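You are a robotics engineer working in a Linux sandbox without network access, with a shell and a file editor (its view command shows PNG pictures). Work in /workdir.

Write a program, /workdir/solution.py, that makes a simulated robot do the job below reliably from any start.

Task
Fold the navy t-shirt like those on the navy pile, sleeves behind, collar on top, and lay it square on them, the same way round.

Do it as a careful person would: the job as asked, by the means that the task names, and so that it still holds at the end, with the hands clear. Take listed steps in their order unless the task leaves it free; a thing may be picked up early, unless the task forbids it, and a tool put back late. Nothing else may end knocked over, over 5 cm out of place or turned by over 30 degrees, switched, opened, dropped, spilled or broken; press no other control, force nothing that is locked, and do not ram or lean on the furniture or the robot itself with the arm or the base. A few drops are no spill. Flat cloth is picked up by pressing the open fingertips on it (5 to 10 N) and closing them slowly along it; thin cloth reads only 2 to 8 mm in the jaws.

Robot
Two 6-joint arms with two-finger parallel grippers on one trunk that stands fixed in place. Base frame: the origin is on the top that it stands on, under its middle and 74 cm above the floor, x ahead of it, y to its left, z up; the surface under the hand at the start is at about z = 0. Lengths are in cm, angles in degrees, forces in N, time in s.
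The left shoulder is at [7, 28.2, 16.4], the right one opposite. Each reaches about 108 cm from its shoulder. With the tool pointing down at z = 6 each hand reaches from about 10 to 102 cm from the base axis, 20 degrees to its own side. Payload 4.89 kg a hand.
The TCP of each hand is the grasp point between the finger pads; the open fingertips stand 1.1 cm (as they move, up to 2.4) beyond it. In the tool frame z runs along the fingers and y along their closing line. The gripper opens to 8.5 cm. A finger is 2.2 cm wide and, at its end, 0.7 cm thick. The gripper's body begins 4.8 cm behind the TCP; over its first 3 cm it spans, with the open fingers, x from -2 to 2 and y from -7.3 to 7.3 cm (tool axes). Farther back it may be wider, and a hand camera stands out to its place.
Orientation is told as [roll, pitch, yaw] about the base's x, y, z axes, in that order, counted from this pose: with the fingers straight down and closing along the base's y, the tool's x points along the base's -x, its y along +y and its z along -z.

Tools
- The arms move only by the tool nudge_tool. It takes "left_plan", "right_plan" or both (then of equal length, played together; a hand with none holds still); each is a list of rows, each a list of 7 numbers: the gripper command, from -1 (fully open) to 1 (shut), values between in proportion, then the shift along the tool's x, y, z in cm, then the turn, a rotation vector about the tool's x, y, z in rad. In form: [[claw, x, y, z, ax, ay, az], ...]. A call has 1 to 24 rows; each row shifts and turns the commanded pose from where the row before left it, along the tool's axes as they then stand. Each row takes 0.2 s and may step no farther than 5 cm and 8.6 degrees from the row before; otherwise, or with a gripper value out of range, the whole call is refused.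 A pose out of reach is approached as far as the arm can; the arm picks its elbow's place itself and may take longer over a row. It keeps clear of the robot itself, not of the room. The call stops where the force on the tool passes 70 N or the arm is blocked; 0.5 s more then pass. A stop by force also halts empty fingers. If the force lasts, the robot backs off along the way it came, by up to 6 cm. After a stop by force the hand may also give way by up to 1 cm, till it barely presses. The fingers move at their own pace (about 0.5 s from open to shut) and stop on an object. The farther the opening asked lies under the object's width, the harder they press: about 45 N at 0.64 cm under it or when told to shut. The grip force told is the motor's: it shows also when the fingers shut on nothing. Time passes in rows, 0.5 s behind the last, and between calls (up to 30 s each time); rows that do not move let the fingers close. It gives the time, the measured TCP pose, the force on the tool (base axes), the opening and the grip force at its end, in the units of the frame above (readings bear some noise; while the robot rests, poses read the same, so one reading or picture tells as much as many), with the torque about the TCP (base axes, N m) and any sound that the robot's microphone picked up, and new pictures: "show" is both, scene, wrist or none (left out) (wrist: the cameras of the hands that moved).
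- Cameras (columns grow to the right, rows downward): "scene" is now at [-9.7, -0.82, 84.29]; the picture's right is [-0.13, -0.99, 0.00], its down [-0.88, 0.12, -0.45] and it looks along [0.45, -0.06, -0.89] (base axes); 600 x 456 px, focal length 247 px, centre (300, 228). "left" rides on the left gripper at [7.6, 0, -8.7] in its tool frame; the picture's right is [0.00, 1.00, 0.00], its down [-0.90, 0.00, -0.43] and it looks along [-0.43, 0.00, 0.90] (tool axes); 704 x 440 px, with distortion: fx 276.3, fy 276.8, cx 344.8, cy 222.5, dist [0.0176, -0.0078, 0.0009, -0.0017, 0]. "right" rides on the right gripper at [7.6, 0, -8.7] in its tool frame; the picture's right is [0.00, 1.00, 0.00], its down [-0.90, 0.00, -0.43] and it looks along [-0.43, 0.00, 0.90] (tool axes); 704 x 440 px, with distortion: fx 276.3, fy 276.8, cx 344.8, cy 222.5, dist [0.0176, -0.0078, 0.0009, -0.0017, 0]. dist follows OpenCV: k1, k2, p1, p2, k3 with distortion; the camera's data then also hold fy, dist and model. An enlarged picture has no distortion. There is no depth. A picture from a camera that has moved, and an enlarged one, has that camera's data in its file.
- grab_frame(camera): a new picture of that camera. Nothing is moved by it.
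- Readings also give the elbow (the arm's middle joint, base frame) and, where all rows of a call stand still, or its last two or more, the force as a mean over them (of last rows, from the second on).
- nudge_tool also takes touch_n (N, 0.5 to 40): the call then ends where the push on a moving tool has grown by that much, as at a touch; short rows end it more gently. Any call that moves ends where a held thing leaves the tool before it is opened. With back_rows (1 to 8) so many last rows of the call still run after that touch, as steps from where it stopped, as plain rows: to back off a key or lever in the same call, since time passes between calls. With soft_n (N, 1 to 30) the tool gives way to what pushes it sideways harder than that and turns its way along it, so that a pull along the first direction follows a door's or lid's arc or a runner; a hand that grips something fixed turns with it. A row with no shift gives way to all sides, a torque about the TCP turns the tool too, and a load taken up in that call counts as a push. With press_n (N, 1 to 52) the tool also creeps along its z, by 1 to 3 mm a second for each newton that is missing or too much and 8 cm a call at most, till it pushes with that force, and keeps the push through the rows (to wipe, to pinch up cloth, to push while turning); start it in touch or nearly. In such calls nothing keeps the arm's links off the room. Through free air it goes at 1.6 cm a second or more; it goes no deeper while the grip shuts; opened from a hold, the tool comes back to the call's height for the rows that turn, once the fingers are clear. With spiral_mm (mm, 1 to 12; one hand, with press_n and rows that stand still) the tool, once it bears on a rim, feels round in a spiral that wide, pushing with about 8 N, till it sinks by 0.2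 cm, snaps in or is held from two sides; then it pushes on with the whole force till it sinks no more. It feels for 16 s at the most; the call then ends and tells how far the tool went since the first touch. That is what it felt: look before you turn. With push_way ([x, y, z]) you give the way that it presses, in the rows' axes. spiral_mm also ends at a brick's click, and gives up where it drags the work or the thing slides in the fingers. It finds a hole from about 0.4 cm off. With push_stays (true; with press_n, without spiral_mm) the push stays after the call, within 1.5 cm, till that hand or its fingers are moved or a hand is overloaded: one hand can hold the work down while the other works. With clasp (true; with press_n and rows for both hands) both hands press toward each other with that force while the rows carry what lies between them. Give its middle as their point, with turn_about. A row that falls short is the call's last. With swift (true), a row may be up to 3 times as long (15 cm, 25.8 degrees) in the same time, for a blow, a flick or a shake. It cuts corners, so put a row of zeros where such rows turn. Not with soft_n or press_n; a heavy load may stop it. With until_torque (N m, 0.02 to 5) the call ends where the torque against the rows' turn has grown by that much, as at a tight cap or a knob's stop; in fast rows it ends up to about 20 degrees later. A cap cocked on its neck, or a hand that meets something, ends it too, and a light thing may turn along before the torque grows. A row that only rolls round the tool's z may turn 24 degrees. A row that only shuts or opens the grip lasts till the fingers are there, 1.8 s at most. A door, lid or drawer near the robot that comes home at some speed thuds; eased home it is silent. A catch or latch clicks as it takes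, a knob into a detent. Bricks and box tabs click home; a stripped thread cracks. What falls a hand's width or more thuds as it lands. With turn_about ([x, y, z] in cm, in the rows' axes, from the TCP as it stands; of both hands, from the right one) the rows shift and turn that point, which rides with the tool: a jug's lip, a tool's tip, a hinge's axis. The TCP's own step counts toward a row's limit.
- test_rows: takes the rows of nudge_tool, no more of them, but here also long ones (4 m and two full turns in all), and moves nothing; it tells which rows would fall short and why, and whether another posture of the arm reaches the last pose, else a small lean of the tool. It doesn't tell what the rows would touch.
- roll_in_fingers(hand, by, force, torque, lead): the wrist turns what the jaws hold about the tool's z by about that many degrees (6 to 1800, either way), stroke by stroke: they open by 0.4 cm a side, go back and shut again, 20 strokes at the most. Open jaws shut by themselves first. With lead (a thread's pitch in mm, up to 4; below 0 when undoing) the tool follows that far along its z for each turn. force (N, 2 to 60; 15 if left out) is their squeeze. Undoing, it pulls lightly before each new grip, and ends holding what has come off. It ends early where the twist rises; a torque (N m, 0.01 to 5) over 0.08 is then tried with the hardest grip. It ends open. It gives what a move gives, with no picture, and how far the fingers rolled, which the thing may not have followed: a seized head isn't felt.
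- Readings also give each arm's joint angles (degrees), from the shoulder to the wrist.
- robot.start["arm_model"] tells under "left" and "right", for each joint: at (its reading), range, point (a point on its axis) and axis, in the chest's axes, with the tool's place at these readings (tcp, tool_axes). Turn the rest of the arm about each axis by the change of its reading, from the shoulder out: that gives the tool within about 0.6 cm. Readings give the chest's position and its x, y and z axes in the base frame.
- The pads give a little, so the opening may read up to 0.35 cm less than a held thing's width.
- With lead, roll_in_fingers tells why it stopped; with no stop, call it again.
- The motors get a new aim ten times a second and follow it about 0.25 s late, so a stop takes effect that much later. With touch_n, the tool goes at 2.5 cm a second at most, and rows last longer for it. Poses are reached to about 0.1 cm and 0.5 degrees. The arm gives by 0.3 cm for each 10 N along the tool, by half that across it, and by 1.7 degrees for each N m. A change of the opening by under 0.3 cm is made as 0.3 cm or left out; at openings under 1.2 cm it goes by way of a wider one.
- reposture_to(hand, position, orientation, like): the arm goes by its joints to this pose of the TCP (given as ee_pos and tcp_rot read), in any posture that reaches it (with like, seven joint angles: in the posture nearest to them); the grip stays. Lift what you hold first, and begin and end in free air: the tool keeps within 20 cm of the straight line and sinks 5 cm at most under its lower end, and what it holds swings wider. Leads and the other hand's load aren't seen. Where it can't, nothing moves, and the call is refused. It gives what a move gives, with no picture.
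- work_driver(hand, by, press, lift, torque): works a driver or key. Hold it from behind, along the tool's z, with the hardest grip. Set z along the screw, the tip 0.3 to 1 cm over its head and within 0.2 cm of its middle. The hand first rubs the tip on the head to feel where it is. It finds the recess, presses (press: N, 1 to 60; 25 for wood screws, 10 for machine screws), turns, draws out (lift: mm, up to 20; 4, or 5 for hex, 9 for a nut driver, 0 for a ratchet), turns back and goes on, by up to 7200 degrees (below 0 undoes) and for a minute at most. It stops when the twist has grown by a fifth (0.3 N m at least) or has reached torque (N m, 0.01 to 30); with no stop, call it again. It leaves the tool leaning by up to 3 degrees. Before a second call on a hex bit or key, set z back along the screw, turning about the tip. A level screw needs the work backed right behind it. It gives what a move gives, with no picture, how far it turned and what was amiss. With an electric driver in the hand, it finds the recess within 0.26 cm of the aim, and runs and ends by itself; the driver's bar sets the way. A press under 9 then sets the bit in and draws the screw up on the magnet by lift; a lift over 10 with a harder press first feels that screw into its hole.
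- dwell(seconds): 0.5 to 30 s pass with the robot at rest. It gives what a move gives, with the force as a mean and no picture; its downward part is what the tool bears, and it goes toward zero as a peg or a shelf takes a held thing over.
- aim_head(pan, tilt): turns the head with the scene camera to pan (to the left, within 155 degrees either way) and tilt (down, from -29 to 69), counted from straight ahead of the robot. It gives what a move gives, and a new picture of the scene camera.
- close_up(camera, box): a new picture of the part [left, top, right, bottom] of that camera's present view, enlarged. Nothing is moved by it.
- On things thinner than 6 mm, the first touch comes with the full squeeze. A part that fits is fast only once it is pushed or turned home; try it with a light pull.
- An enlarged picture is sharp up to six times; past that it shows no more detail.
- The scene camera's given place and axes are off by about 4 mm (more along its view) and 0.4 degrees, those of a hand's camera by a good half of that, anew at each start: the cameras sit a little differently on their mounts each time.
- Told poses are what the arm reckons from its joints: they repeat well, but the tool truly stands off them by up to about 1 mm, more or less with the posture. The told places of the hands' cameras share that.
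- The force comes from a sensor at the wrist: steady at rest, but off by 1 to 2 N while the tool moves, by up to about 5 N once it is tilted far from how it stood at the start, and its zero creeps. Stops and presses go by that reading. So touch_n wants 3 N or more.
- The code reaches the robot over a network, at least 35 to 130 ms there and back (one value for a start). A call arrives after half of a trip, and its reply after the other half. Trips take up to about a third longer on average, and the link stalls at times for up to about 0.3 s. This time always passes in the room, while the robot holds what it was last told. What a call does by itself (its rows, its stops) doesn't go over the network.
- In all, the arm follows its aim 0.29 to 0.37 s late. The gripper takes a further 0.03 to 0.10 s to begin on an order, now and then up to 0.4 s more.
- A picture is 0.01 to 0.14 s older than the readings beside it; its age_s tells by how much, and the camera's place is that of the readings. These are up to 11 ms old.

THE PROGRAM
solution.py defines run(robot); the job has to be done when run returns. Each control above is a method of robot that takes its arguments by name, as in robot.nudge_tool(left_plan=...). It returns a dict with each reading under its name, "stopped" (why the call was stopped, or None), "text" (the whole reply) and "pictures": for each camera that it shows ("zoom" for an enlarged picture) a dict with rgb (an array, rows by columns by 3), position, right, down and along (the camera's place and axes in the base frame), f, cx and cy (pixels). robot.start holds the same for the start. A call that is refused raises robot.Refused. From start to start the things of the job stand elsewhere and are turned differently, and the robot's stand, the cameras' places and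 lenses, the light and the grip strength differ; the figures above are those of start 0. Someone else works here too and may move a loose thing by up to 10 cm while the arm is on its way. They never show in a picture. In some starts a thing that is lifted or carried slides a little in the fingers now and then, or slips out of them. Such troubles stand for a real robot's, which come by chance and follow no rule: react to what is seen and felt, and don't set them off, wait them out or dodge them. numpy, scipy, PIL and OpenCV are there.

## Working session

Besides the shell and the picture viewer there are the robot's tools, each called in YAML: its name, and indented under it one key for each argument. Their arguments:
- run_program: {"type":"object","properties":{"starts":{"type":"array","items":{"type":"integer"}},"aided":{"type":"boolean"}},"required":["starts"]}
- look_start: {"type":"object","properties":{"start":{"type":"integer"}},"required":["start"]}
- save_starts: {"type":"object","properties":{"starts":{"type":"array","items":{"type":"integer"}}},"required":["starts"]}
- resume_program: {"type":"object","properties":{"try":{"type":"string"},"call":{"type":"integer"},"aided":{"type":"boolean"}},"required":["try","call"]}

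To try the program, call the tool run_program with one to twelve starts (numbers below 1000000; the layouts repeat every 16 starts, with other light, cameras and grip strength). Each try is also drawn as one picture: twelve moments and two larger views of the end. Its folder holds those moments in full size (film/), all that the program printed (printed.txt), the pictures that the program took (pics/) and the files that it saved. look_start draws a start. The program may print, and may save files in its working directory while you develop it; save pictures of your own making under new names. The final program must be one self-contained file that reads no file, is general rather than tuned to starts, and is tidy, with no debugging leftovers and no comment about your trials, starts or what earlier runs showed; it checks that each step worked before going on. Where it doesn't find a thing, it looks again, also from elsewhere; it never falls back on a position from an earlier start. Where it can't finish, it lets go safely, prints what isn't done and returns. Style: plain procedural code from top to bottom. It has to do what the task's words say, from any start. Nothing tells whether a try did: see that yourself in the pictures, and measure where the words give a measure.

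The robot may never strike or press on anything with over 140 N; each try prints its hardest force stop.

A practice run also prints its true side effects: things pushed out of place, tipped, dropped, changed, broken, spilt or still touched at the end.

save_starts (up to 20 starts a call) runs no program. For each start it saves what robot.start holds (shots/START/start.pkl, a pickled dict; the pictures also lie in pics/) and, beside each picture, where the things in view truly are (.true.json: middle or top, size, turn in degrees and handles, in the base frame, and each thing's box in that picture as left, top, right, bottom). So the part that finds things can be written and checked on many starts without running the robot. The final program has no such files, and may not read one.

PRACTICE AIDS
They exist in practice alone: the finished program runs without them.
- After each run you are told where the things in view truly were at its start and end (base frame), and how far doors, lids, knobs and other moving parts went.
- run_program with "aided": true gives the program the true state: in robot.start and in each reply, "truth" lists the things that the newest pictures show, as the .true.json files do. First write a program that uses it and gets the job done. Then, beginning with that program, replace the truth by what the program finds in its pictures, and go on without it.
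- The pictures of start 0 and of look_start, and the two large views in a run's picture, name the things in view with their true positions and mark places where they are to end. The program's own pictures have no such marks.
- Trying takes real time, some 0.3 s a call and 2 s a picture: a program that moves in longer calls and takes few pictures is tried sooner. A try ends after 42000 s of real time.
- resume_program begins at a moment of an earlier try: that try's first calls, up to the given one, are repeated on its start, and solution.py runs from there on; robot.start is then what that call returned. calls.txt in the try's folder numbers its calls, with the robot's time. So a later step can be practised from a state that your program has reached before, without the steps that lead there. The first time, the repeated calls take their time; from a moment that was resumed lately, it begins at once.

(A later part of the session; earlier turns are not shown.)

run_program:
  starts: [0,1,2,3,4,5,6,8,9,11,12,14]
  aided: true

```text
start 0: the program ran to its end; ended at 91 s after 37 calls; force stops 0; side effects: none; picture: runs/012_start0/film.png
truly, at the start (base frame, cm): navy t-shirt middle [38.1, 2.0, 0.2], its own corners (two of the hem, then the upper outer ends) [[15.0, -14.7, 0.2], [15.0, 18.6, 0.2], [49.6, 27.2, 0.3], [49.6, -23.2, 0.3]], the middle of its top edge [58.4, 2.0, 0.2], 100% lying open; mailing bags pack middle [62.5, 45.0, 1.8], turned -90.0 degrees; folded red t-shirt middle [36.5, 40.8, 3.1], turned -89.0 degrees; folded navy t-shirt middle [32.2, -34.9, 5.2], turned -105.0 degrees; folded red t-shirt middle [36.9, 40.1, 1.0], turned -91.0 degrees; tissue paper pack middle [62.5, -41.0, 1.8], turned -90.0 degrees;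 folded navy t-shirt middle [32.0, -35.4, 3.1], turned -103.0 degrees; folded navy t-shirt middle [32.4, -35.9, 1.0], turned -106.0 degrees
truly, at the end (base frame, cm): navy t-shirt middle [33.1, -27.1, 5.3], its own corners (two of the hem, then the upper outer ends) [[41.7, -32.8, 8.6], [39.9, -39.0, 7.8], [37.9, -22.7, 1.5], [28.2, -21.2, 1.4]], the middle of its top edge [35.6, -14.4, 0.2], 32% lying open; folded navy t-shirt middle [32.2, -34.9, 5.2], turned -105.0 degrees; folded navy t-shirt middle [32.0, -35.4, 3.1], turned -103.0 degrees; folded navy t-shirt middle [32.4, -35.9, 1.0], turned -106.0 degrees; tissue paper pack middle [62.5, -41.0, 1.8], turned -90.0 degrees

start 1: the program ran to its end; ended at 80 s after 37 calls; force stops 0; side effects: none; picture: runs/012_start1/film.png
truly, at the start (base frame, cm): navy t-shirt middle [38.1, 12.0, 0.2], its own corners (two of the hem, then the upper outer ends) [[15.0, -4.7, 0.2], [15.0, 28.6, 0.2], [49.6, 37.2, 0.3], [49.6, -13.2, 0.3]], the middle of its top edge [58.4, 12.0, 0.2], 100% lying open; mailing bags pack middle [62.5, 55.0, 1.8], turned -90.0 degrees; folded red t-shirt middle [36.5, 50.8, 3.1], turned -89.0 degrees; folded red t-shirt middle [36.9, 50.1, 1.0], turned -91.0 degrees; tissue paper pack middle [62.5, -31.0, 1.8], turned -90.0 degrees; folded navy t-shirt middle [36.5, -28.4, 5.2], turned -96.0 degrees; folded navy t-shirt middle [36.3, -28.8, 3.1], turned -95.0 degrees; folded navy t-shirt middle [36.8, -29.6, 1.0], turned -98.0 degrees
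truly, at the end (base frame, cm): navy t-shirt middle [34.5, -25.2, 6.7], its own corners (two of the hem, then the upper outer ends) [[47.1, -24.0, 9.3], [41.9, -34.4, 7.8], [17.6, -25.4, 0.2], [34.0, -18.9, 10.5]], the middle of its top edge [37.1, -18.7, 3.8], 36% lying open; folded navy t-shirt middle [39.8, -28.4, 5.2], turned -98.0 degrees; folded navy t-shirt middle [39.5, -29.0, 3.1], turned -97.0 degrees; folded navy t-shirt middle [39.9, -29.8, 1.0], turned -100.0 degrees; tissue paper pack middle [62.5, -31.0, 1.8], turned -90.0 degrees; lens cleaner bottle middle [61.8, -67.0, 21.4], turned -70.0 degrees

start 2: the program ran to its end; ended at 92 s after 37 calls; force stops 0; side effects: none; picture: runs/012_start2/film.png
truly, at the start (base frame, cm): navy t-shirt middle [38.1, 2.0, 0.2], its own corners (two of the hem, then the upper outer ends) [[15.0, -14.7, 0.2], [15.0, 18.6, 0.2], [49.6, 27.2, 0.3], [49.6, -23.2, 0.3]], the middle of its top edge [58.4, 2.0, 0.2], 100% lying open; mailing bags pack middle [62.5, 45.0, 1.8], turned -90.0 degrees; folded red t-shirt middle [36.5, 40.8, 3.1], turned -89.0 degrees; folded red t-shirt middle [36.9, 40.1, 1.0], turned -91.0 degrees; tissue paper pack middle [62.5, -41.0, 1.8], turned -90.0 degrees; folded navy t-shirt middle [34.6, -39.6, 5.2], turned -102.0 degrees; folded navy t-shirt middle [34.4, -40.2, 3.1], turned -101.0 degrees; folded navy t-shirt middle [34.8, -40.7, 1.0], turned -103.0 degrees
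truly, at the end (base frame, cm): navy t-shirt middle [30.2, -41.2, 8.1], its own corners (two of the hem, then the upper outer ends) [[42.4, -36.3, 7.4], [42.5, -43.4, 7.8], [26.4, -42.4, 10.6], [33.4, -43.3, 8.1]], the middle of its top edge [30.6, -49.6, 10.1], 29% lying open; folded navy t-shirt middle [34.6, -39.6, 5.2], turned -102.0 degrees; folded navy t-shirt middle [34.4, -40.2, 3.1], turned -101.0 degrees; folded navy t-shirt middle [34.8, -40.7, 1.0], turned -103.0 degrees; tissue paper pack middle [62.5, -41.0, 1.8], turned -90.0 degrees; lens cleaner bottle middle [61.8, -77.0, 21.4], turned -70.0 degrees

start 3: the program ran to its end; ended at 83 s after 38 calls; force stops 0; side effects: none; picture: runs/012_start3/film.png
truly, at the start (base frame, cm): navy t-shirt middle [38.1, 12.0, 0.2], its own corners (two of the hem, then the upper outer ends) [[15.0, -4.7, 0.2], [15.0, 28.6, 0.2], [49.6, 37.2, 0.3], [49.6, -13.2, 0.3]], the middle of its top edge [58.4, 12.0, 0.2], 100% lying open; mailing bags pack middle [62.5, 55.0, 1.8], turned -90.0 degrees; folded red t-shirt middle [36.5, 50.8, 3.1], turned -89.0 degrees; tissue paper pack middle [62.5, -31.0, 1.8], turned -90.0 degrees; folded red t-shirt middle [36.9, 50.1, 1.0], turned -91.0 degrees; folded navy t-shirt middle [26.6, -24.3, 5.2], turned -78.0 degrees; folded navy t-shirt middle [26.6, -23.9, 3.1], turned -77.0 degrees; folded navy t-shirt middle [27.3, -24.2, 1.0], turned -80.0 degrees
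truly, at the end (base frame, cm): navy t-shirt middle [24.5, -25.1, 7.9], its own corners (two of the hem, then the upper outer ends) [[31.7, -16.8, 8.7], [32.6, -25.4, 7.9], [21.9, -20.6, 9.7], [26.2, -28.0, 6.8]], the middle of its top edge [33.2, -23.1, 7.5], 25% lying open; folded navy t-shirt middle [26.6, -24.3, 5.2], turned -78.0 degrees; folded navy t-shirt middle [26.6, -23.9, 3.1], turned -77.0 degrees; folded navy t-shirt middle [27.3, -24.2, 1.0], turned -80.0 degrees; tissue paper pack middle [62.5, -31.0, 1.8], turned -90.0 degrees

start 4: the program ran to its end; ended at 81 s after 34 calls; force stops 0; side effects: none; picture: runs/012_start4/film.png
truly, at the start (base frame, cm): navy t-shirt middle [38.1, 7.0, 0.2], its own corners (two of the hem, then the upper outer ends) [[15.0, -9.7, 0.2], [15.0, 23.6, 0.2], [49.6, 32.2, 0.3], [49.6, -18.2, 0.3]], the middle of its top edge [58.4, 7.0, 0.2], 100% lying open; mailing bags pack middle [62.5, 50.0, 1.8], turned -90.0 degrees; tissue paper pack middle [62.5, -36.0, 1.8], turned -90.0 degrees; folded red t-shirt middle [36.5, 45.8, 3.1], turned -89.0 degrees; folded red t-shirt middle [36.9, 45.1, 1.0], turned -91.0 degrees; folded navy t-shirt middle [26.6, -32.5, 5.2], turned -71.0 degrees; folded navy t-shirt middle [26.5, -32.7, 3.1], turned -70.0 degrees; folded navy t-shirt middle [27.3, -32.8, 1.0], turned -72.0 degrees
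truly, at the end (base frame, cm): navy t-shirt middle [27.9, -31.0, 7.6], its own corners (two of the hem, then the upper outer ends) [[30.3, -26.8, 6.9], [33.8, -33.4, 6.9], [30.2, -24.0, 7.2], [34.1, -33.8, 7.2]], the middle of its top edge [37.7, -26.8, 3.0], 27% lying open; folded navy t-shirt middle [26.6, -32.5, 5.2], turned -71.0 degrees; folded navy t-shirt middle [26.5, -32.7, 3.1], turned -70.0 degrees; folded navy t-shirt middle [27.3, -32.8, 1.0], turned -72.0 degrees; tissue paper pack middle [62.5, -36.0, 1.8], turned -90.0 degrees

start 5: the program ran to its end; ended at 83 s after 35 calls; force stops 0; side effects: none; picture: runs/012_start5/film.png
truly, at the start (base frame, cm): navy t-shirt middle [38.1, -8.0, 0.2], its own corners (two of the hem, then the upper outer ends) [[15.0, -24.7, 0.2], [15.0, 8.6, 0.2], [49.6, 17.2, 0.3], [49.6, -33.2, 0.3]], the middle of its top edge [58.4, -8.0, 0.2], 100% lying open; mailing bags pack middle [62.5, 35.0, 1.8], turned -90.0 degrees; tissue paper pack middle [62.5, -51.0, 1.8], turned -90.0 degrees; folded navy t-shirt middle [29.7, -48.2, 5.2], turned -105.0 degrees; folded navy t-shirt middle [29.4, -48.6, 3.1], turned -103.0 degrees; folded navy t-shirt middle [29.9, -49.1, 1.0], turned -106.0 degrees; folded red t-shirt middle [36.5, 30.8, 3.1], turned -89.0 degrees; folded red t-shirt middle [36.9, 30.1, 1.0], turned -91.0 degrees
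truly, at the end (base frame, cm): navy t-shirt middle [27.0, -49.2, 8.2], its own corners (two of the hem, then the upper outer ends) [[31.8, -43.7, 9.4], [37.0, -53.5, 8.3], [25.8, -47.2, 11.3], [29.3, -54.1, 7.3]], the middle of its top edge [28.3, -56.4, 9.0], 24% lying open; folded navy t-shirt middle [29.7, -48.2, 5.2], turned -105.0 degrees; folded navy t-shirt middle [29.4, -48.6, 3.1], turned -103.0 degrees; folded navy t-shirt middle [29.9, -49.1, 1.0], turned -106.0 degrees; tissue paper pack middle [62.5, -51.0, 1.8], turned -90.0 degrees

start 6: the program ran to its end; ended at 88 s after 41 calls; force stops 0; side effects: none; picture: runs/012_start6/film.png
truly, at the start (base frame, cm): navy t-shirt middle [38.1, 12.0, 0.2], its own corners (two of the hem, then the upper outer ends) [[15.0, -4.7, 0.2], [15.0, 28.6, 0.2], [49.6, 37.2, 0.3], [49.6, -13.2, 0.3]], the middle of its top edge [58.4, 12.0, 0.2], 100% lying open; mailing bags pack middle [62.5, 55.0, 1.8], turned -90.0 degrees; folded red t-shirt middle [36.5, 50.8, 3.1], turned -89.0 degrees; folded red t-shirt middle [36.9, 50.1, 1.0], turned -91.0 degrees; folded navy t-shirt middle [35.1, -27.0, 5.2], turned -95.0 degrees; tissue paper pack middle [62.5, -31.0, 1.8], turned -90.0 degrees; folded navy t-shirt middle [34.9, -27.3, 3.1], turned -94.0 degrees
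truly, at the end (base frame, cm): navy t-shirt middle [32.1, -29.8, 8.0], its own corners (two of the hem, then the upper outer ends) [[42.2, -22.3, 9.0], [43.4, -30.6, 8.0], [29.4, -32.9, 10.5], [35.8, -31.1, 8.3]], the middle of its top edge [32.4, -39.3, 7.0], 30% lying open; folded navy t-shirt middle [36.2, -27.4, 5.2], turned -93.0 degrees; folded navy t-shirt middle [36.0, -27.6, 3.1], turned -92.0 degrees; folded navy t-shirt middle [36.5, -28.3, 1.0], turned -95.0 degrees; tissue paper pack middle [62.5, -31.0, 1.8], turned -90.0 degrees

start 8: the program ran to its end; ended at 80 s after 37 calls; force stops 0; side effects: none; picture: runs/012_start8/film.png
truly, at the start (base frame, cm): navy t-shirt middle [38.1, 12.0, 0.2], its own corners (two of the hem, then the upper outer ends) [[15.0, -4.7, 0.2], [15.0, 28.6, 0.2], [49.6, 37.2, 0.3], [49.6, -13.2, 0.3]], the middle of its top edge [58.4, 12.0, 0.2], 100% lying open; mailing bags pack middle [62.5, 55.0, 1.8], turned -90.0 degrees; folded red t-shirt middle [36.5, 50.8, 3.1], turned -89.0 degrees; tissue paper pack middle [62.5, -31.0, 1.8], turned -90.0 degrees; folded red t-shirt middle [36.9, 50.1, 1.0], turned -91.0 degrees; folded navy t-shirt middle [23.5, -22.7, 5.2], turned -104.0 degrees; folded navy t-shirt middle [23.3, -23.3, 3.1], turned -103.0 degrees
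truly, at the end (base frame, cm): navy t-shirt middle [31.0, -17.4, 5.5], its own corners (two of the hem, then the upper outer ends) [[32.0, -18.7, 9.6], [29.2, -30.5, 9.2], [31.9, -8.8, 0.5], [37.4, -15.6, 2.3]], the middle of its top edge [40.9, -11.5, 0.2], 29% lying open; folded navy t-shirt middle [27.4, -23.4, 5.2], turned -105.0 degrees; folded navy t-shirt middle [27.1, -23.8, 3.1], turned -104.0 degrees; folded navy t-shirt middle [27.5, -24.3, 1.0], turned -107.0 degrees; tissue paper pack middle [62.5, -31.0, 1.8], turned -90.0 degrees

start 9: the program ran to its end; ended at 78 s after 37 calls; force stops 0; side effects: none; picture: runs/012_start9/film.png
truly, at the start (base frame, cm): navy t-shirt middle [38.1, 12.0, 0.2], its own corners (two of the hem, then the upper outer ends) [[15.0, -4.7, 0.2], [15.0, 28.6, 0.2], [49.6, 37.2, 0.3], [49.6, -13.2, 0.3]], the middle of its top edge [58.4, 12.0, 0.2], 100% lying open; folded red t-shirt middle [36.5, 50.8, 3.1], turned -89.0 degrees; mailing bags pack middle [62.5, 55.0, 1.8], turned -90.0 degrees; folded red t-shirt middle [36.9, 50.1, 1.0], turned -91.0 degrees; tissue paper pack middle [62.5, -31.0, 1.8], turned -90.0 degrees; folded navy t-shirt middle [27.7, -25.3, 5.2], turned -100.0 degrees; folded navy t-shirt middle [27.5, -25.9, 3.1], turned -99.0 degrees
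truly, at the end (base frame, cm): navy t-shirt middle [22.6, -27.4, 8.2], its own corners (two of the hem, then the upper outer ends) [[31.2, -20.6, 6.6], [32.5, -29.4, 7.8], [21.7, -26.8, 10.8], [25.2, -30.1, 7.6]], the middle of its top edge [24.7, -35.1, 9.8], 26% lying open; folded navy t-shirt middle [27.7, -25.3, 5.2], turned -100.0 degrees; folded navy t-shirt middle [27.5, -25.9, 3.1], turned -99.0 degrees; folded navy t-shirt middle [28.0, -26.5, 1.0], turned -102.0 degrees; tissue paper pack middle [62.5, -31.0, 1.8], turned -90.0 degrees

start 11: the program ran to its end; ended at 28 s after 14 calls; force stops 0; side effects: none; picture: runs/012_start11/film.png
truly, at the start (base frame, cm): navy t-shirt middle [38.1, -3.0, 0.2], its own corners (two of the hem, then the upper outer ends) [[15.0, -19.7, 0.2], [15.0, 13.6, 0.2], [49.6, 22.2, 0.3], [49.6, -28.2, 0.3]], the middle of its top edge [58.4, -3.0, 0.2], 100% lying open; folded navy t-shirt middle [38.3, -39.4, 5.2], turned -96.0 degrees; mailing bags pack middle [62.5, 40.0, 1.8], turned -90.0 degrees; folded navy t-shirt middle [38.1, -39.9, 3.1], turned -95.0 degrees; folded navy t-shirt middle [38.6, -40.7, 1.0], turned -98.0 degrees; tissue paper pack middle [62.5, -46.0, 1.8], turned -90.0 degrees; folded red t-shirt middle [36.5, 35.8, 3.1], turned -89.0 degrees; folded red t-shirt middle [36.9, 35.1, 1.0], turned -91.0 degrees
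truly, at the end (base frame, cm): navy t-shirt middle [37.9, -8.1, 0.4], its own corners (two of the hem, then the upper outer ends) [[15.3, -19.9, 0.2], [14.7, -1.9, 1.9], [49.1, -11.2, 1.1], [49.9, -29.4, 0.1]], the middle of its top edge [58.0, -4.4, 0.2], 76% lying open; folded navy t-shirt middle [39.1, -39.6, 5.2], turned -83.0 degrees; folded navy t-shirt middle [37.5, -41.0, 3.1], turned -97.0 degrees; folded navy t-shirt middle [37.9, -41.8, 1.0], turned -100.0 degrees; tissue paper pack middle [62.5, -46.0, 1.8], turned -90.0 degrees

start 12: the program ran to its end; ended at 91 s after 38 calls; force stops 0; side effects: none; picture: runs/012_start12/film.png
truly, at the start (base frame, cm): navy t-shirt middle [33.1, 7.0, 0.2], its own corners (two of the hem, then the upper outer ends) [[10.0, -9.7, 0.2], [10.0, 23.6, 0.2], [44.6, 32.2, 0.3], [44.6, -18.2, 0.3]], the middle of its top edge [53.4, 7.0, 0.2], 100% lying open; folded red t-shirt middle [31.5, 45.8, 3.1], turned -89.0 degrees; mailing bags pack middle [57.5, 50.0, 1.8], turned -90.0 degrees; folded red t-shirt middle [31.9, 45.1, 1.0], turned -91.0 degrees; tissue paper pack middle [57.5, -36.0, 1.8], turned -90.0 degrees; folded navy t-shirt middle [31.4, -33.4, 5.2], turned -91.0 degrees; folded navy t-shirt middle [31.4, -33.4, 3.1], turned -90.0 degrees; folded navy t-shirt middle [31.8, -34.1, 1.0], turned -92.0 degrees
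truly, at the end (base frame, cm): navy t-shirt middle [30.8, -33.3, 7.7], its own corners (two of the hem, then the upper outer ends) [[41.6, -29.7, 7.7], [39.7, -35.8, 7.6], [31.3, -29.4, 7.8], [32.6, -38.7, 7.7]], the middle of its top edge [40.9, -33.2, 7.0], 26% lying open; folded navy t-shirt middle [31.4, -33.4, 5.2], turned -91.0 degrees; folded navy t-shirt middle [31.4, -33.4, 3.1], turned -90.0 degrees; folded navy t-shirt middle [31.8, -34.1, 1.0], turned -92.0 degrees; tissue paper pack middle [57.5, -36.0, 1.8], turned -90.0 degrees; lens cleaner pump middle [56.8, -72.0, 28.0], slid to -0.0 (shut 0.0, open 0.6); lens cleaner bottle middle [56.8, -72.0, 21.4], turned -70.0 degrees
truly, parts that move: lens cleaner pump slides from 0 (shut) to 6 (open) mm: -0 at the start, -0 to -0 on the way, -0 at the end

start 14: the program ran to its end; ended at 29 s after 16 calls; force stops 0; side effects: none; picture: runs/012_start14/film.png
truly, at the start (base frame, cm): navy t-shirt middle [38.1, 12.0, 0.2], its own corners (two of the hem, then the upper outer ends) [[15.0, -4.7, 0.2], [15.0, 28.6, 0.2], [49.6, 37.2, 0.3], [49.6, -13.2, 0.3]], the middle of its top edge [58.4, 12.0, 0.2], 100% lying open; folded red t-shirt middle [36.5, 50.8, 3.1], turned -89.0 degrees; mailing bags pack middle [62.5, 55.0, 1.8], turned -90.0 degrees; folded red t-shirt middle [36.9, 50.1, 1.0], turned -91.0 degrees; tissue paper pack middle [62.5, -31.0, 1.8], turned -90.0 degrees; folded navy t-shirt middle [24.2, -20.6, 5.2], turned -109.0 degrees; folded navy t-shirt middle [23.9, -20.7, 3.1], turned -108.0 degrees
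truly, at the end (base frame, cm): navy t-shirt middle [38.0, 6.0, 0.4], its own corners (two of the hem, then the upper outer ends) [[14.8, -7.1, 0.2], [15.4, 11.4, 1.5], [49.7, 3.2, 1.4], [49.1, -13.9, 0.8]], the middle of its top edge [57.9, 9.1, 0.2], 76% lying open; folded navy t-shirt middle [24.3, -19.1, 5.2], turned -107.0 degrees; folded navy t-shirt middle [23.9, -19.4, 3.1], turned -108.0 degrees; folded navy t-shirt middle [24.3, -21.2, 1.0], turned -110.0 degrees; tissue paper pack middle [62.5, -31.0, 1.8], turned -90.0 degrees
```

```bash
cd /workdir && cat work/base.py && cat work/steps.py
```

```text
import cv2
import numpy as np
from scipy.spatial import cKDTree
from scipy.spatial.transform import Rotation

HANDS = {"left": 1, "right": -1}
UP = np.array([0.0, 0.0, 1.0])
TIP = 2.35                              # nearly shut fingertips stand this far beyond the TCP
CAMERA = np.array([7.6, 0.0, -8.7])     # hand camera in the tool frame
CELL = 0.15                             # cm per pixel of a top view

state = {"robot": None, "reading": None, "claw": {}}


class Unfinished(Exception):
    """The job cannot be carried on; the text says what is wrong."""


# ---------------------------------------------------------------- geometry

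def unit(heading):
    return np.array([np.cos(np.radians(heading)), np.sin(np.radians(heading)), 0.0])


def about(axis, degrees):
    return Rotation.from_rotvec(np.asarray(axis, float) * np.radians(degrees)).as_matrix()


def upright(heading):
    """Tool straight down, closing across the heading, its camera looking along it."""
    return about(UP, heading) @ np.diag([-1.0, 1.0, -1.0])


def at_tip(tip, frame):
    """The pose that puts the fingertips at a point."""
    return tip - TIP * frame[:, 2], frame


def blend(a, b, part):
    return a @ Rotation.from_rotvec(Rotation.from_matrix(a.T @ b).as_rotvec() * part).as_matrix()


# ------------------------------------------------------------------ motion

def pose(hand):
    reading = state["reading"]
    turn = Rotation.from_euler("xyz", reading[hand + "_tcp_rot"], degrees=True).as_matrix()
    return np.array(reading[hand + "_ee_pos"], float), turn @ upright(0)


def claw(width):
    return float(np.clip(1 - 2 * width / 8.5, -1, 1))


def rows_for(start, path):
    """Rows that lead from a pose through a list of (position, frame, opening)."""
    p, r = start[:2]
    rows = []
    for q, s, width in path:
        rows.append([claw(width)] + (r.T @ (q - p)).tolist()
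                    + Rotation.from_matrix(r.T @ s).as_rotvec().tolist())
        p, r = q, s
    return rows


def feasible(legs):
    """Whether the arms can pass through these poses together."""
    count = max(len(path) for path in legs.values())
    plans = {hand + "_plan": rows_for(pose(hand), path + path[-1:] * (count - len(path)))
             for hand, path in legs.items()}
    try:
        text = state["robot"].test_rows(**plans)["text"]
    except state["robot"].Refused as refusal:
        text = str(refusal)
    if "every row" not in text: log("   no:", text.replace("\n", " | ")[:170])
    return "every row" in text


def move(legs, step=4.5, turn=8.3, **options):
    """Take the hands together along straight legs; each leg ends at (position, frame, opening)."""
    now = {hand: pose(hand) for hand in legs}
    paths = {hand: [pose(hand)] for hand in legs}
    for k in range(max(len(path) for path in legs.values())):
        goal = {hand: path[min(k, len(path) - 1)] for hand, path in legs.items()}
        count = int(np.ceil(max(max(np.linalg.norm(goal[hand][0] - now[hand][0]) / step,
                                    np.degrees(Rotation.from_matrix(now[hand][1].T @ goal[hand][1]).magnitude()) / turn)
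                                for hand in legs) + 1e-6))
        for hand in legs:
            (p, r), (q, s, width) = now[hand][:2], goal[hand]
            paths[hand] += [(p + (q - p) * i / count, blend(r, s, i / count), width) for i in range(1, count + 1)]
        now = goal
    total = len(paths[hand]) - 1
    size = int(np.ceil(total / np.ceil(total / 24)))
    show = options.pop("show", "none")
    for i in range(0, total, size):
        plans = {hand + "_plan": rows_for(pose(hand), path[i + 1:i + 1 + size]) for hand, path in paths.items()}
        state["reading"] = state["robot"].nudge_tool(**plans, **options, show=show if i + size >= total else "none")
        if state["reading"]["stopped"]:
            log("   stopped:", state["reading"]["stopped"])
            return False
    return True


# ------------------------------------------------------------------ vision

def top_view(picture, z, centre, reach):
    """The picture as seen from above on the plane at height z; rows run along x, columns along y."""
    steps = np.arange(-reach, reach, CELL)
    x, y = np.meshgrid(centre[0] + steps, centre[1] + steps, indexing="ij")
    rays = np.dstack([x, y, np.full_like(x, z)]) - picture["position"]
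    depth = np.maximum(rays @ picture["along"], 1e-3)
    a, b = rays @ picture["right"] / depth, rays @ picture["down"] / depth
    r2 = np.minimum(a * a + b * b, 4)
    k1, k2, p1, p2, k3 = picture.get("dist", np.zeros(5))
    gain = 1 + k1 * r2 + k2 * r2 ** 2 + k3 * r2 ** 3
    a, b = a * gain + 2 * p1 * a * b + p2 * (r2 + 2 * a * a), b * gain + p1 * (r2 + 2 * b * b) + 2 * p2 * a * b
    columns = picture["cx"] + picture["f"] * a - 0.5
    rows = picture["cy"] + picture.get("fy", picture["f"]) * b - 0.5
    rgb = cv2.GaussianBlur(np.asarray(picture["rgb"], np.float32), (0, 0), 0.7)
    return cv2.remap(rgb, np.clip(columns, -9, 9999).astype(np.float32), np.clip(rows, -9, 9999).astype(np.float32),
                     cv2.INTER_LINEAR)


def navy_mask(view, thinnest):
    """Navy parts of a top view that are at least so wide; the colour cast is taken from the bare table."""
    light = view.sum(axis=2)
    table = np.median(view[light >= np.percentile(light[light > 0], 65)], axis=0)
    r, g, b = np.moveaxis(view / table + 0.03, 2, 0)
    mask = ((b > 1.38 * r) & (b > 1.28 * g) & (g < 1.33 * r) & (b < 2.4 * r)).astype(np.uint8)
    mask = cv2.morphologyEx(mask, cv2.MORPH_OPEN, np.ones((3, 3), np.uint8))
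    mask = cv2.morphologyEx(mask, cv2.MORPH_CLOSE, np.ones((5, 5), np.uint8))
    cv2.drawContours(mask, cv2.findContours(mask, cv2.RETR_EXTERNAL, cv2.CHAIN_APPROX_SIMPLE)[0], -1, 1, cv2.FILLED)
    size = int(thinnest / CELL) | 1
    return cv2.morphologyEx(mask, cv2.MORPH_OPEN, cv2.getStructuringElement(cv2.MORPH_ELLIPSE, (size, size)))


def outlines(mask, centre, reach):
    """The outlines of a mask's patches as points on the table, the largest first."""
    contours = cv2.findContours(mask, cv2.RETR_EXTERNAL, cv2.CHAIN_APPROX_NONE)[0]
    found = [np.c_[c[:, 0, ::-1] * CELL + centre[:2] - reach, np.zeros(len(c))] for c in contours]
    return sorted((line for line in found if area(line) > 40), key=area, reverse=True)


def area(line):
    return cv2.contourArea(line[:, :2].astype(np.float32))


def centroid(line):
    m = cv2.moments(line[:, :2].astype(np.float32))
    return np.array([m["m10"] / m["m00"], m["m01"] / m["m00"], 0.0])


def extreme(line, direction):
    """The corner of an outline that lies farthest in a direction."""
    score = line @ direction / np.linalg.norm(direction)
    return line[score > score.max() - 0.1].mean(axis=0)


def rectangle(line, heading):
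    """Middle, heading (the one nearest to that given), length and width of the box round an outline."""
    (x, y), _, angle = cv2.minAreaRect(line[:, :2].astype(np.float32))
    heading += (angle - heading + 45) % 90 - 45
    return np.array([x, y, 0.0]), heading, np.ptp(line @ unit(heading)), np.ptp(line @ unit(heading + 90))


def view_pose(target, distance, heading=0, pitch=0):
    """The pose from which a hand's camera sees a spot clear of its open fingers."""
    frame = about(unit(90), pitch) @ upright(heading)
    ray = frame @ about(unit(90), -16) @ UP
    return target - distance * ray - frame @ CAMERA, frame, 8.5


def outline_near(picture, z, spot, thinnest=0.3, reach=42):
    """The outline of the navy patch at a spot, or None."""
    found = outlines(navy_mask(top_view(picture, z, spot, reach), thinnest), spot, reach)
    return min(found, key=lambda line: np.linalg.norm(centroid(line) - spot * [1, 1, 0]) / area(line) ** 0.5, default=None)


def find_roughly():
    """Rough places of the spread shirt and of the navy pile, from the scene camera."""
    centre, reach = np.array([40.0, 0.0, 0.0]), 66
    picture = state["reading"]["pictures"]["scene"]
    mask = navy_mask(top_view(picture, 1.0, centre, reach), 2)
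    mask[:int((reach - 32) / CELL)] = mask[int((reach + 34) / CELL):] = 0
    found = outlines(mask, centre, reach)
    return centroid(found[0]), centroid(found[1])


def mirror_axis(line):
    """The heading from hem to collar of a spread shirt."""
    middle = centroid(line)
    points = (line - middle)[::4]

    def misfit(heading):
        across = unit(heading + 90)
        return cKDTree(points).query(points - 2 * np.outer(points @ across, across))[0].mean()

    heading = min(np.arange(-90, 90, 3.0), key=misfit)
    heading = min(np.arange(heading - 3, heading + 3, 0.25), key=misfit)
    cuff = extreme(points, unit(heading + 90))
    return heading if cuff @ unit(heading) > 0 else heading - np.copysign(180, heading)


def height_of_print(pictures, spot):
    """The height at which two pictures of a printed shirt agree best."""
    def misfit(z):
        a, b = (top_view(picture, z, spot, 7).sum(axis=2).ravel() for picture in pictures)
        return -np.corrcoef(a, b)[0, 1]

    z = min(np.arange(0, 16, 0.5), key=misfit)
    return min(np.arange(z - 0.5, z + 0.5, 0.1), key=misfit)


def pile_from(line, z):
    """Middle of the top, heading of the collar, length and width of a pile with this outline."""
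    middle, heading, length, width = rectangle(line, 0)
    if width > length:
        heading, length, width = heading + 90, width, length
    along, across = (line - middle) @ unit(heading), (line - middle) @ unit(heading + 90)
    ends = [np.mean(way * along[(way * along > 0) & (abs(across) < 0.42 * width)]) for way in (1, -1)]
    if ends[0] > ends[1]:
        heading -= np.copysign(180, heading)
    log("pile", middle.round(1), round(z, 2), round(heading, 1), round(length, 1), round(width, 1), np.round(ends, 2))
    return {"top": middle + z * UP, "heading": heading, "length": length, "width": width}


def pile_view(top):
    return view_pose(top, 34, 0, 18)


def parked(spot, heading=0):
    return np.array([50.0, spot[1] - 30, 26.0]), upright(heading), 8.5


def look(spot, distance, heading, z, other):
    """The outline of the shirt from the left hand's camera, while the right hand goes to a pose."""
    move({"left": [view_pose(spot, distance, heading)], "right": [other]}, show="wrist")
    return outline_near(state["reading"]["pictures"]["left"], z, spot)


# ------------------------------------------------------------ cloth skills

def pinch(grips, width, force):
    """Press the open fingertips on the cloth and close them, the inner finger keeping its place."""
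    plans = {}
    for hand, grip in grips.items():
        shift = (pose(hand)[1].T @ grip["inward"] * width / 8).tolist()
        openings = [width * part if width * part > 1.2 else 0 for part in (0.75, 0.5, 0.25, 0)]
        plans[hand + "_plan"] = ([[claw(width)] + [0] * 6] * 2 + [[claw(w)] + shift + [0] * 3 for w in openings]
                                 + [[1] + [0] * 6])
    state["reading"] = state["robot"].nudge_tool(**plans, press_n=force, show=SHOW)
    log("pinch", brief())
    return holding()


def holding():
    return all(state["reading"][hand + "_gripper_width"] > 0.13 for hand in HANDS)


def let_go():
    """Open both hands a little and lift them straight up."""
    move({hand: [(pose(hand)[0] + rise * UP, pose(hand)[1], 3) for rise in (0.2, 0.5, 1, 7)] for hand in HANDS})


def corner_drop(frame):
    """How far the lowest corner of a leaning fingertip lies below its middle."""
    return 1.1 * abs(frame[2, 0]) * UP


def approach(grip, width):
    """Poses that set the open fingertips on the cloth, the inner one on the grip's pin."""
    tip = grip["pin"] - grip["inward"] * width / 2 + corner_drop(grip["frame"])
    return [(*at_tip(tip + rise * UP, grip["frame"]), width) for rise in (4, 0)]


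def brush_off(end, frame, onward, sink, width=1.8, length=5.0):
    """Poses that open the fingers and draw them on over the pinched edge, so that it lies down flat."""
    stops = [(0.05, 0, 0), (0.3, 0, width), (0.9, -sink, width)]
    stops += [(run, -sink, width) for run in np.arange(2.2, length + 0.5, 1.4)] + [(length + 1, 2, width), (length + 1, 6, width)]
    return [(*at_tip(end + run * onward + rise * UP + corner_drop(frame), frame), opening) for run, rise, opening in stops]


def arc(grip, rows):
    """Poses that carry a pinched edge over to the grip's end."""
    pin, end, frame = grip["pin"], grip["end"], grip["frame"]
    half = np.linalg.norm((end - pin)[:2]) / 2
    path = []
    for part in np.arange(1, rows + 1) / rows:
        across = 0.15 * (1 - np.cos(np.pi * part)) + 0.7 * part
        tip = pin + (end - pin) * [across, across, part] + 0.7 * half * np.sin(np.pi * part) * (1 - 0.25 * part) * UP
        path.append((*at_tip(tip + corner_drop(frame), frame), 0))
    return path


def fold_over(choices, width, rows, sink, length=5.0):
    """Pinch an edge with both hands and lay it over, by the first choice of grips that is in reach."""
    for grips in choices:
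        down = {hand: [grip["via"]] + approach(grip, width) for hand, grip in grips.items()}
        over = {hand: arc(grip, rows) for hand, grip in grips.items()}
        away = {hand: brush_off(grip["end"], grip["frame"], grip["inward"], sink, length=length) for hand, grip in grips.items()}
        if feasible({hand: down[hand] + over[hand][::2] + away[hand][-3:] for hand in grips}):
            break
    else:
        raise Unfinished("the shirt's edge is out of the arms' reach")
    if move(down) and pinch(grips, width, 6) and move(over, step=5, show=SHOW) and holding():
        log("over", brief())
        return move(away)
    let_go()
    return False


def roll(hand, degrees, wait=0, **options):
    """Turn an open hand about the upright, to the left."""
    count = int(np.ceil(abs(degrees) / (16 if wait else 23)))
    plan = [[-1] + [0] * 6] * wait + [[-1, 0, 0, 0, 0, 0, -np.radians(degrees) / count]] * count
    state["reading"] = state["robot"].nudge_tool(**{hand + "_plan": plan}, **options)


# ------------------------------------------------------------------- steps

def pull_out(line, heading, shift):
    """Slide the spread shirt under the fingertips, leading with its shoulders."""
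    along, across = unit(heading), unit(heading + 90)
    middle = centroid(line)
    chest = middle + (np.max((line - middle) @ along) - 7.5) * along
    move({hand: [(chest + 12 * side * across + rise * UP, upright(heading), 6) for rise in (12, 2.3)]
          for hand, side in HANDS.items()})
    slide(HANDS, shift, 6, 6)


def slide(hands, shift, width, force):
    """Press open fingertips on the cloth, move them along and lift them."""
    count = int(np.ceil(np.linalg.norm(shift) / 1.2))
    plans = {hand + "_plan": [[claw(width)] + [0] * 6] * 3 + [[claw(width)] + (pose(hand)[1].T @ shift / count).tolist() + [0] * 3] * count
             for hand in hands}
    state["reading"] = state["robot"].nudge_tool(**plans, press_n=force)
    log("slide", brief())
    move({hand: [(pose(hand)[0] + 7 * UP, pose(hand)[1], width)] for hand in hands})


def side_corners(line, heading, side):
    """The hem's corner and the cuff's upper corner on one side of the shirt."""
    along, outward = unit(heading), side * unit(heading + 90)
    return extreme(line, outward - along), extreme(line, outward + 0.3 * along)


def fold_side(line, heading, side, flaps):
    """Fold one side in with its sleeve; flaps tells how far the two corners lie outside the crease."""
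    along, inward = unit(heading), -side * unit(heading + 90)
    near, far = ("left", "right") if side > 0 else ("right", "left")
    hem, cuff = side_corners(line, heading, side)
    log("side", side, hem.round(1), cuff.round(1), np.round(flaps, 1))
    choices = []
    for pitch, far_pitch in ((0, 0), (12, 0), (22, 0), (30, 0), (33, 0), (33, 12), (38, 20)):
        grips = {}
        for hand, corner, flap, lean, height in ((near, hem + (1.0 if pitch else 1.3) * along, flaps[0], pitch, P["hs"]),
                                                 (far, cuff - (1.0 if far_pitch else 0.3) * along, flaps[1], far_pitch, 1.0 if side > 0 else 1.3)):
            pin = corner + P["p"] * inward
            frame = about(unit(heading + 90), lean) @ upright(heading)
            via = (hem + 14 * along - 2 * inward if hand == near else cuff + 4 * along + 31 * inward) + 17 * UP
            grips[hand] = {"pin": pin + 0.3 * UP, "end": pin + 2 * (flap - P["p"]) * inward + height * UP,
                           "inward": inward, "frame": frame, "via": (via, frame, P["p"] + 1)}
        choices.append(grips)
    return fold_over(choices, P["p"] + 1, 11, P["dn"])


def fold_hem(line, heading):
    """Fold the lower half of the strip up over the sleeves, its hem a little short of the shoulders."""
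    upper = line[(line - centroid(line)) @ unit(heading) > 0]
    middle, heading, length, width = rectangle(upper, heading)
    along, across = unit(heading), unit(heading + 90)
    corners = {hand: extreme(line, side * across - along) for hand, side in HANDS.items()}
    span = corners["left"] - corners["right"]
    hem_heading = np.degrees(np.arctan2(span[1], span[0])) - 90
    half = np.linalg.norm(span) / 2 - P["inset"]
    end = middle + (length / 2 - P["set"] - P["hp"]) * along
    log("hem", middle.round(1), round(heading, 1), round(width, 1), round(hem_heading, 1), round(np.linalg.norm(span), 1), round(np.ptp(line @ along), 1))
    choices = []
    for lean in (0, 8, 16):
        grips = {}
        for hand, side in HANDS.items():
            frame = about(along, lean if side * middle[1] > 0 else 0) @ upright(heading - 90 * side) if side > 0 else \
                about(along, -lean if side * middle[1] > 0 else 0) @ upright(heading - 90 * side)
            pin = corners[hand] - side * P["inset"] * unit(hem_heading + 90) + P["hp"] * along
            grips[hand] = {"pin": pin + 0.4 * UP, "end": end + side * half * across + P["hh"] * UP, "inward": along, "frame": frame,
                           "via": (pin + 10 * along + 4 * side * across + 15 * UP, frame, P["hp"] + 1)}
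        choices.append(grips)
    return fold_over(choices, P["hp"] + 1, 15, 0, P["hb"])


def spin(middle, heading):
    """Turn the folded shirt half round on the table under the open fingertips."""
    roll("left", 180)
    frame = pose("left")[1]
    move({"left": [(middle + rise * UP, frame, 8.5) for rise in (7, 2.6)]})
    roll("left", -184 - heading, 3, press_n=10)
    log("spin", brief())
    move({"left": [(pose("left")[0] + 6 * UP, pose("left")[1], 8.5)]})


def stack(line, pile):
    """Take the folded shirt by its shoulders, let it hang, and lay it chest up on the pile."""
    middle, heading, length, width = rectangle(line, 0)
    log("packet", middle.round(1), round(heading, 1), round(length, 1), round(width, 1))
    inward, across = unit(heading), unit(heading + 90)
    onward, sideways = unit(pile["heading"]), unit(pile["heading"] + 90)
    opening, hang = P["b"] - P["a"], length - P["b"]
    near_edge = pile["top"] - (length / 2 + P["back"]) * onward
    for end_pitch, end_lean in ((P["te"], P["rg"]), (P["te"], max(P["rg"], 15)), (P["te"], 27), (0, 27), (0, 36)):
        grips, down, lift, carry, lay, away = {}, {}, {}, {}, {}, {}
        for hand, side in HANDS.items():
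            offset = side * (width / 2 - P["v"]) - 0.6 * (P["rg"] > 0)
            hanging = about(inward, -P["rg"]) @ upright(heading - 90 * side)
            pin = middle + (P["b"] - length / 2) * inward + offset * across + 0.9 * UP
            grips[hand] = {"pin": pin, "inward": inward, "frame": about(across, -P["al"]) @ hanging}

            def over_pile(run, rise, pitch, lean):
                frame = about(sideways, pitch) @ about(onward, -lean) @ upright(pile["heading"] - 90 * side)
                return (*at_tip(near_edge + run * onward + offset * sideways + rise * UP + corner_drop(frame), frame), 0)

            down[hand] = [(pin + 5 * side * across + 15 * UP, hanging, opening)] + approach(grips[hand], opening)
            lift[hand] = [(*at_tip(pin + run * inward + rise * UP, hanging), 0)
                          for run, rise in ((1.5, 5), (12, hang - 3), (12, hang + pile["top"][2] + 3))]
            carry[hand] = [over_pile(9, hang + 3.5, 21, 27), over_pile(0.3, hang + 2.5, 35, 27)]
            lay[hand] = [over_pile(0.8, hang, 35, 27), over_pile(0.45 * hang, 0.62 * hang, 35, 27),
                         over_pile(hang - 3, 5.5, (35 + end_pitch) / 2, (27 + end_lean) / 2), over_pile(hang, P["eh"], end_pitch, end_lean)]
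            away[hand] = brush_off(near_edge + hang * onward + offset * sideways + P["eh"] * UP, lay[hand][-1][1], onward, 0, P["ew"], P["eb"])
        if feasible({hand: down[hand] + lift[hand] + carry[hand] + lay[hand] + away[hand][-3:] for hand in HANDS}):
            break
    else:
        raise Unfinished("the pile is out of the arms' reach")
    log("end pose", end_pitch, end_lean)
    if not (move(down, show=SHOW) and pinch(grips, opening, P["pf"]) and move(lift, step=3, show=SHOW) and holding()):
        raise Unfinished("no hold")
    log("hang", brief())
    move(carry, step=3, turn=6, show=SHOW)
    move(lay, step=2.5, show=SHOW)
    log("laid", brief())
    move(away)


def job():
    spot, pile_spot = find_roughly()
    line = look(spot, 50, 0, 0.2, pile_view(pile_spot + 5 * UP + 12 * unit(90)))
    first = state["reading"]["pictures"]["right"]
    pile_spot = centroid(outline_near(first, 5, pile_spot, 1.3))
    move({"right": [pile_view(pile_spot + 5 * UP + 2 * unit(90))]}, show="wrist")
    second = state["reading"]["pictures"]["right"]
    z = height_of_print((first, second), pile_spot)
    pile = pile_from(outline_near(second, z, pile_spot, 1.3), z)
    heading = mirror_axis(line)
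    if line[:, 0].min() < 13.5:
        pull_out(line, heading, (14.5 - line[:, 0].min()) * unit(0))
        spot = spot + 5 * unit(0)
        line = look(spot, 50, 0, 0.2, parked(spot))
        heading = mirror_axis(line)
    left, right = side_corners(line, heading, 1), side_corners(line, heading, -1)
    flaps = [np.linalg.norm(a - b) / 2 - P["F"] for a, b in zip(left, right)]
    log("shirt", centroid(line).round(1), heading, area(line))
    if not fold_side(line, heading, 1, flaps):
        raise Unfinished("side 1")
    line = look(spot, 50, 0, 0.2, parked(spot))
    if not fold_side(line, heading, -1, flaps):
        raise Unfinished("side 2")
    line = look(spot, 40, -90, 0.4, parked(spot, 90))
    truth("strip")
    if not fold_hem(line, heading):
        raise Unfinished("hem")
    spot = spot + 12 * unit(heading)
    line = look(spot, 30, -90, 0.5, pile_view(pile["top"]))
    truth("packet")
    middle, heading, length, width = rectangle(line, heading)
    log("packet", middle.round(1), round(heading, 1), round(length, 1), round(width, 1))
    spin(middle, heading)
    line = look(middle, 30, -90, 0.5, pile_view(pile["top"]))
    truth("spun")
    pile = pile_from(outline_near(state["reading"]["pictures"]["right"], z, pile["top"], 1.3), z)
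    stack(line, pile)
    move({"left": [(pile["top"] + [14, 34, 20], upright(-90), 8.5)], "right": [pile_view(pile["top"] + 2 * UP)]}, show="both")
    truth("end")
    after(pile)


def run(robot):
    state["robot"], state["reading"] = robot, robot.start
    try:
        job()
    except Unfinished as problem:
        let_go()
        print("Not done:", problem)
```

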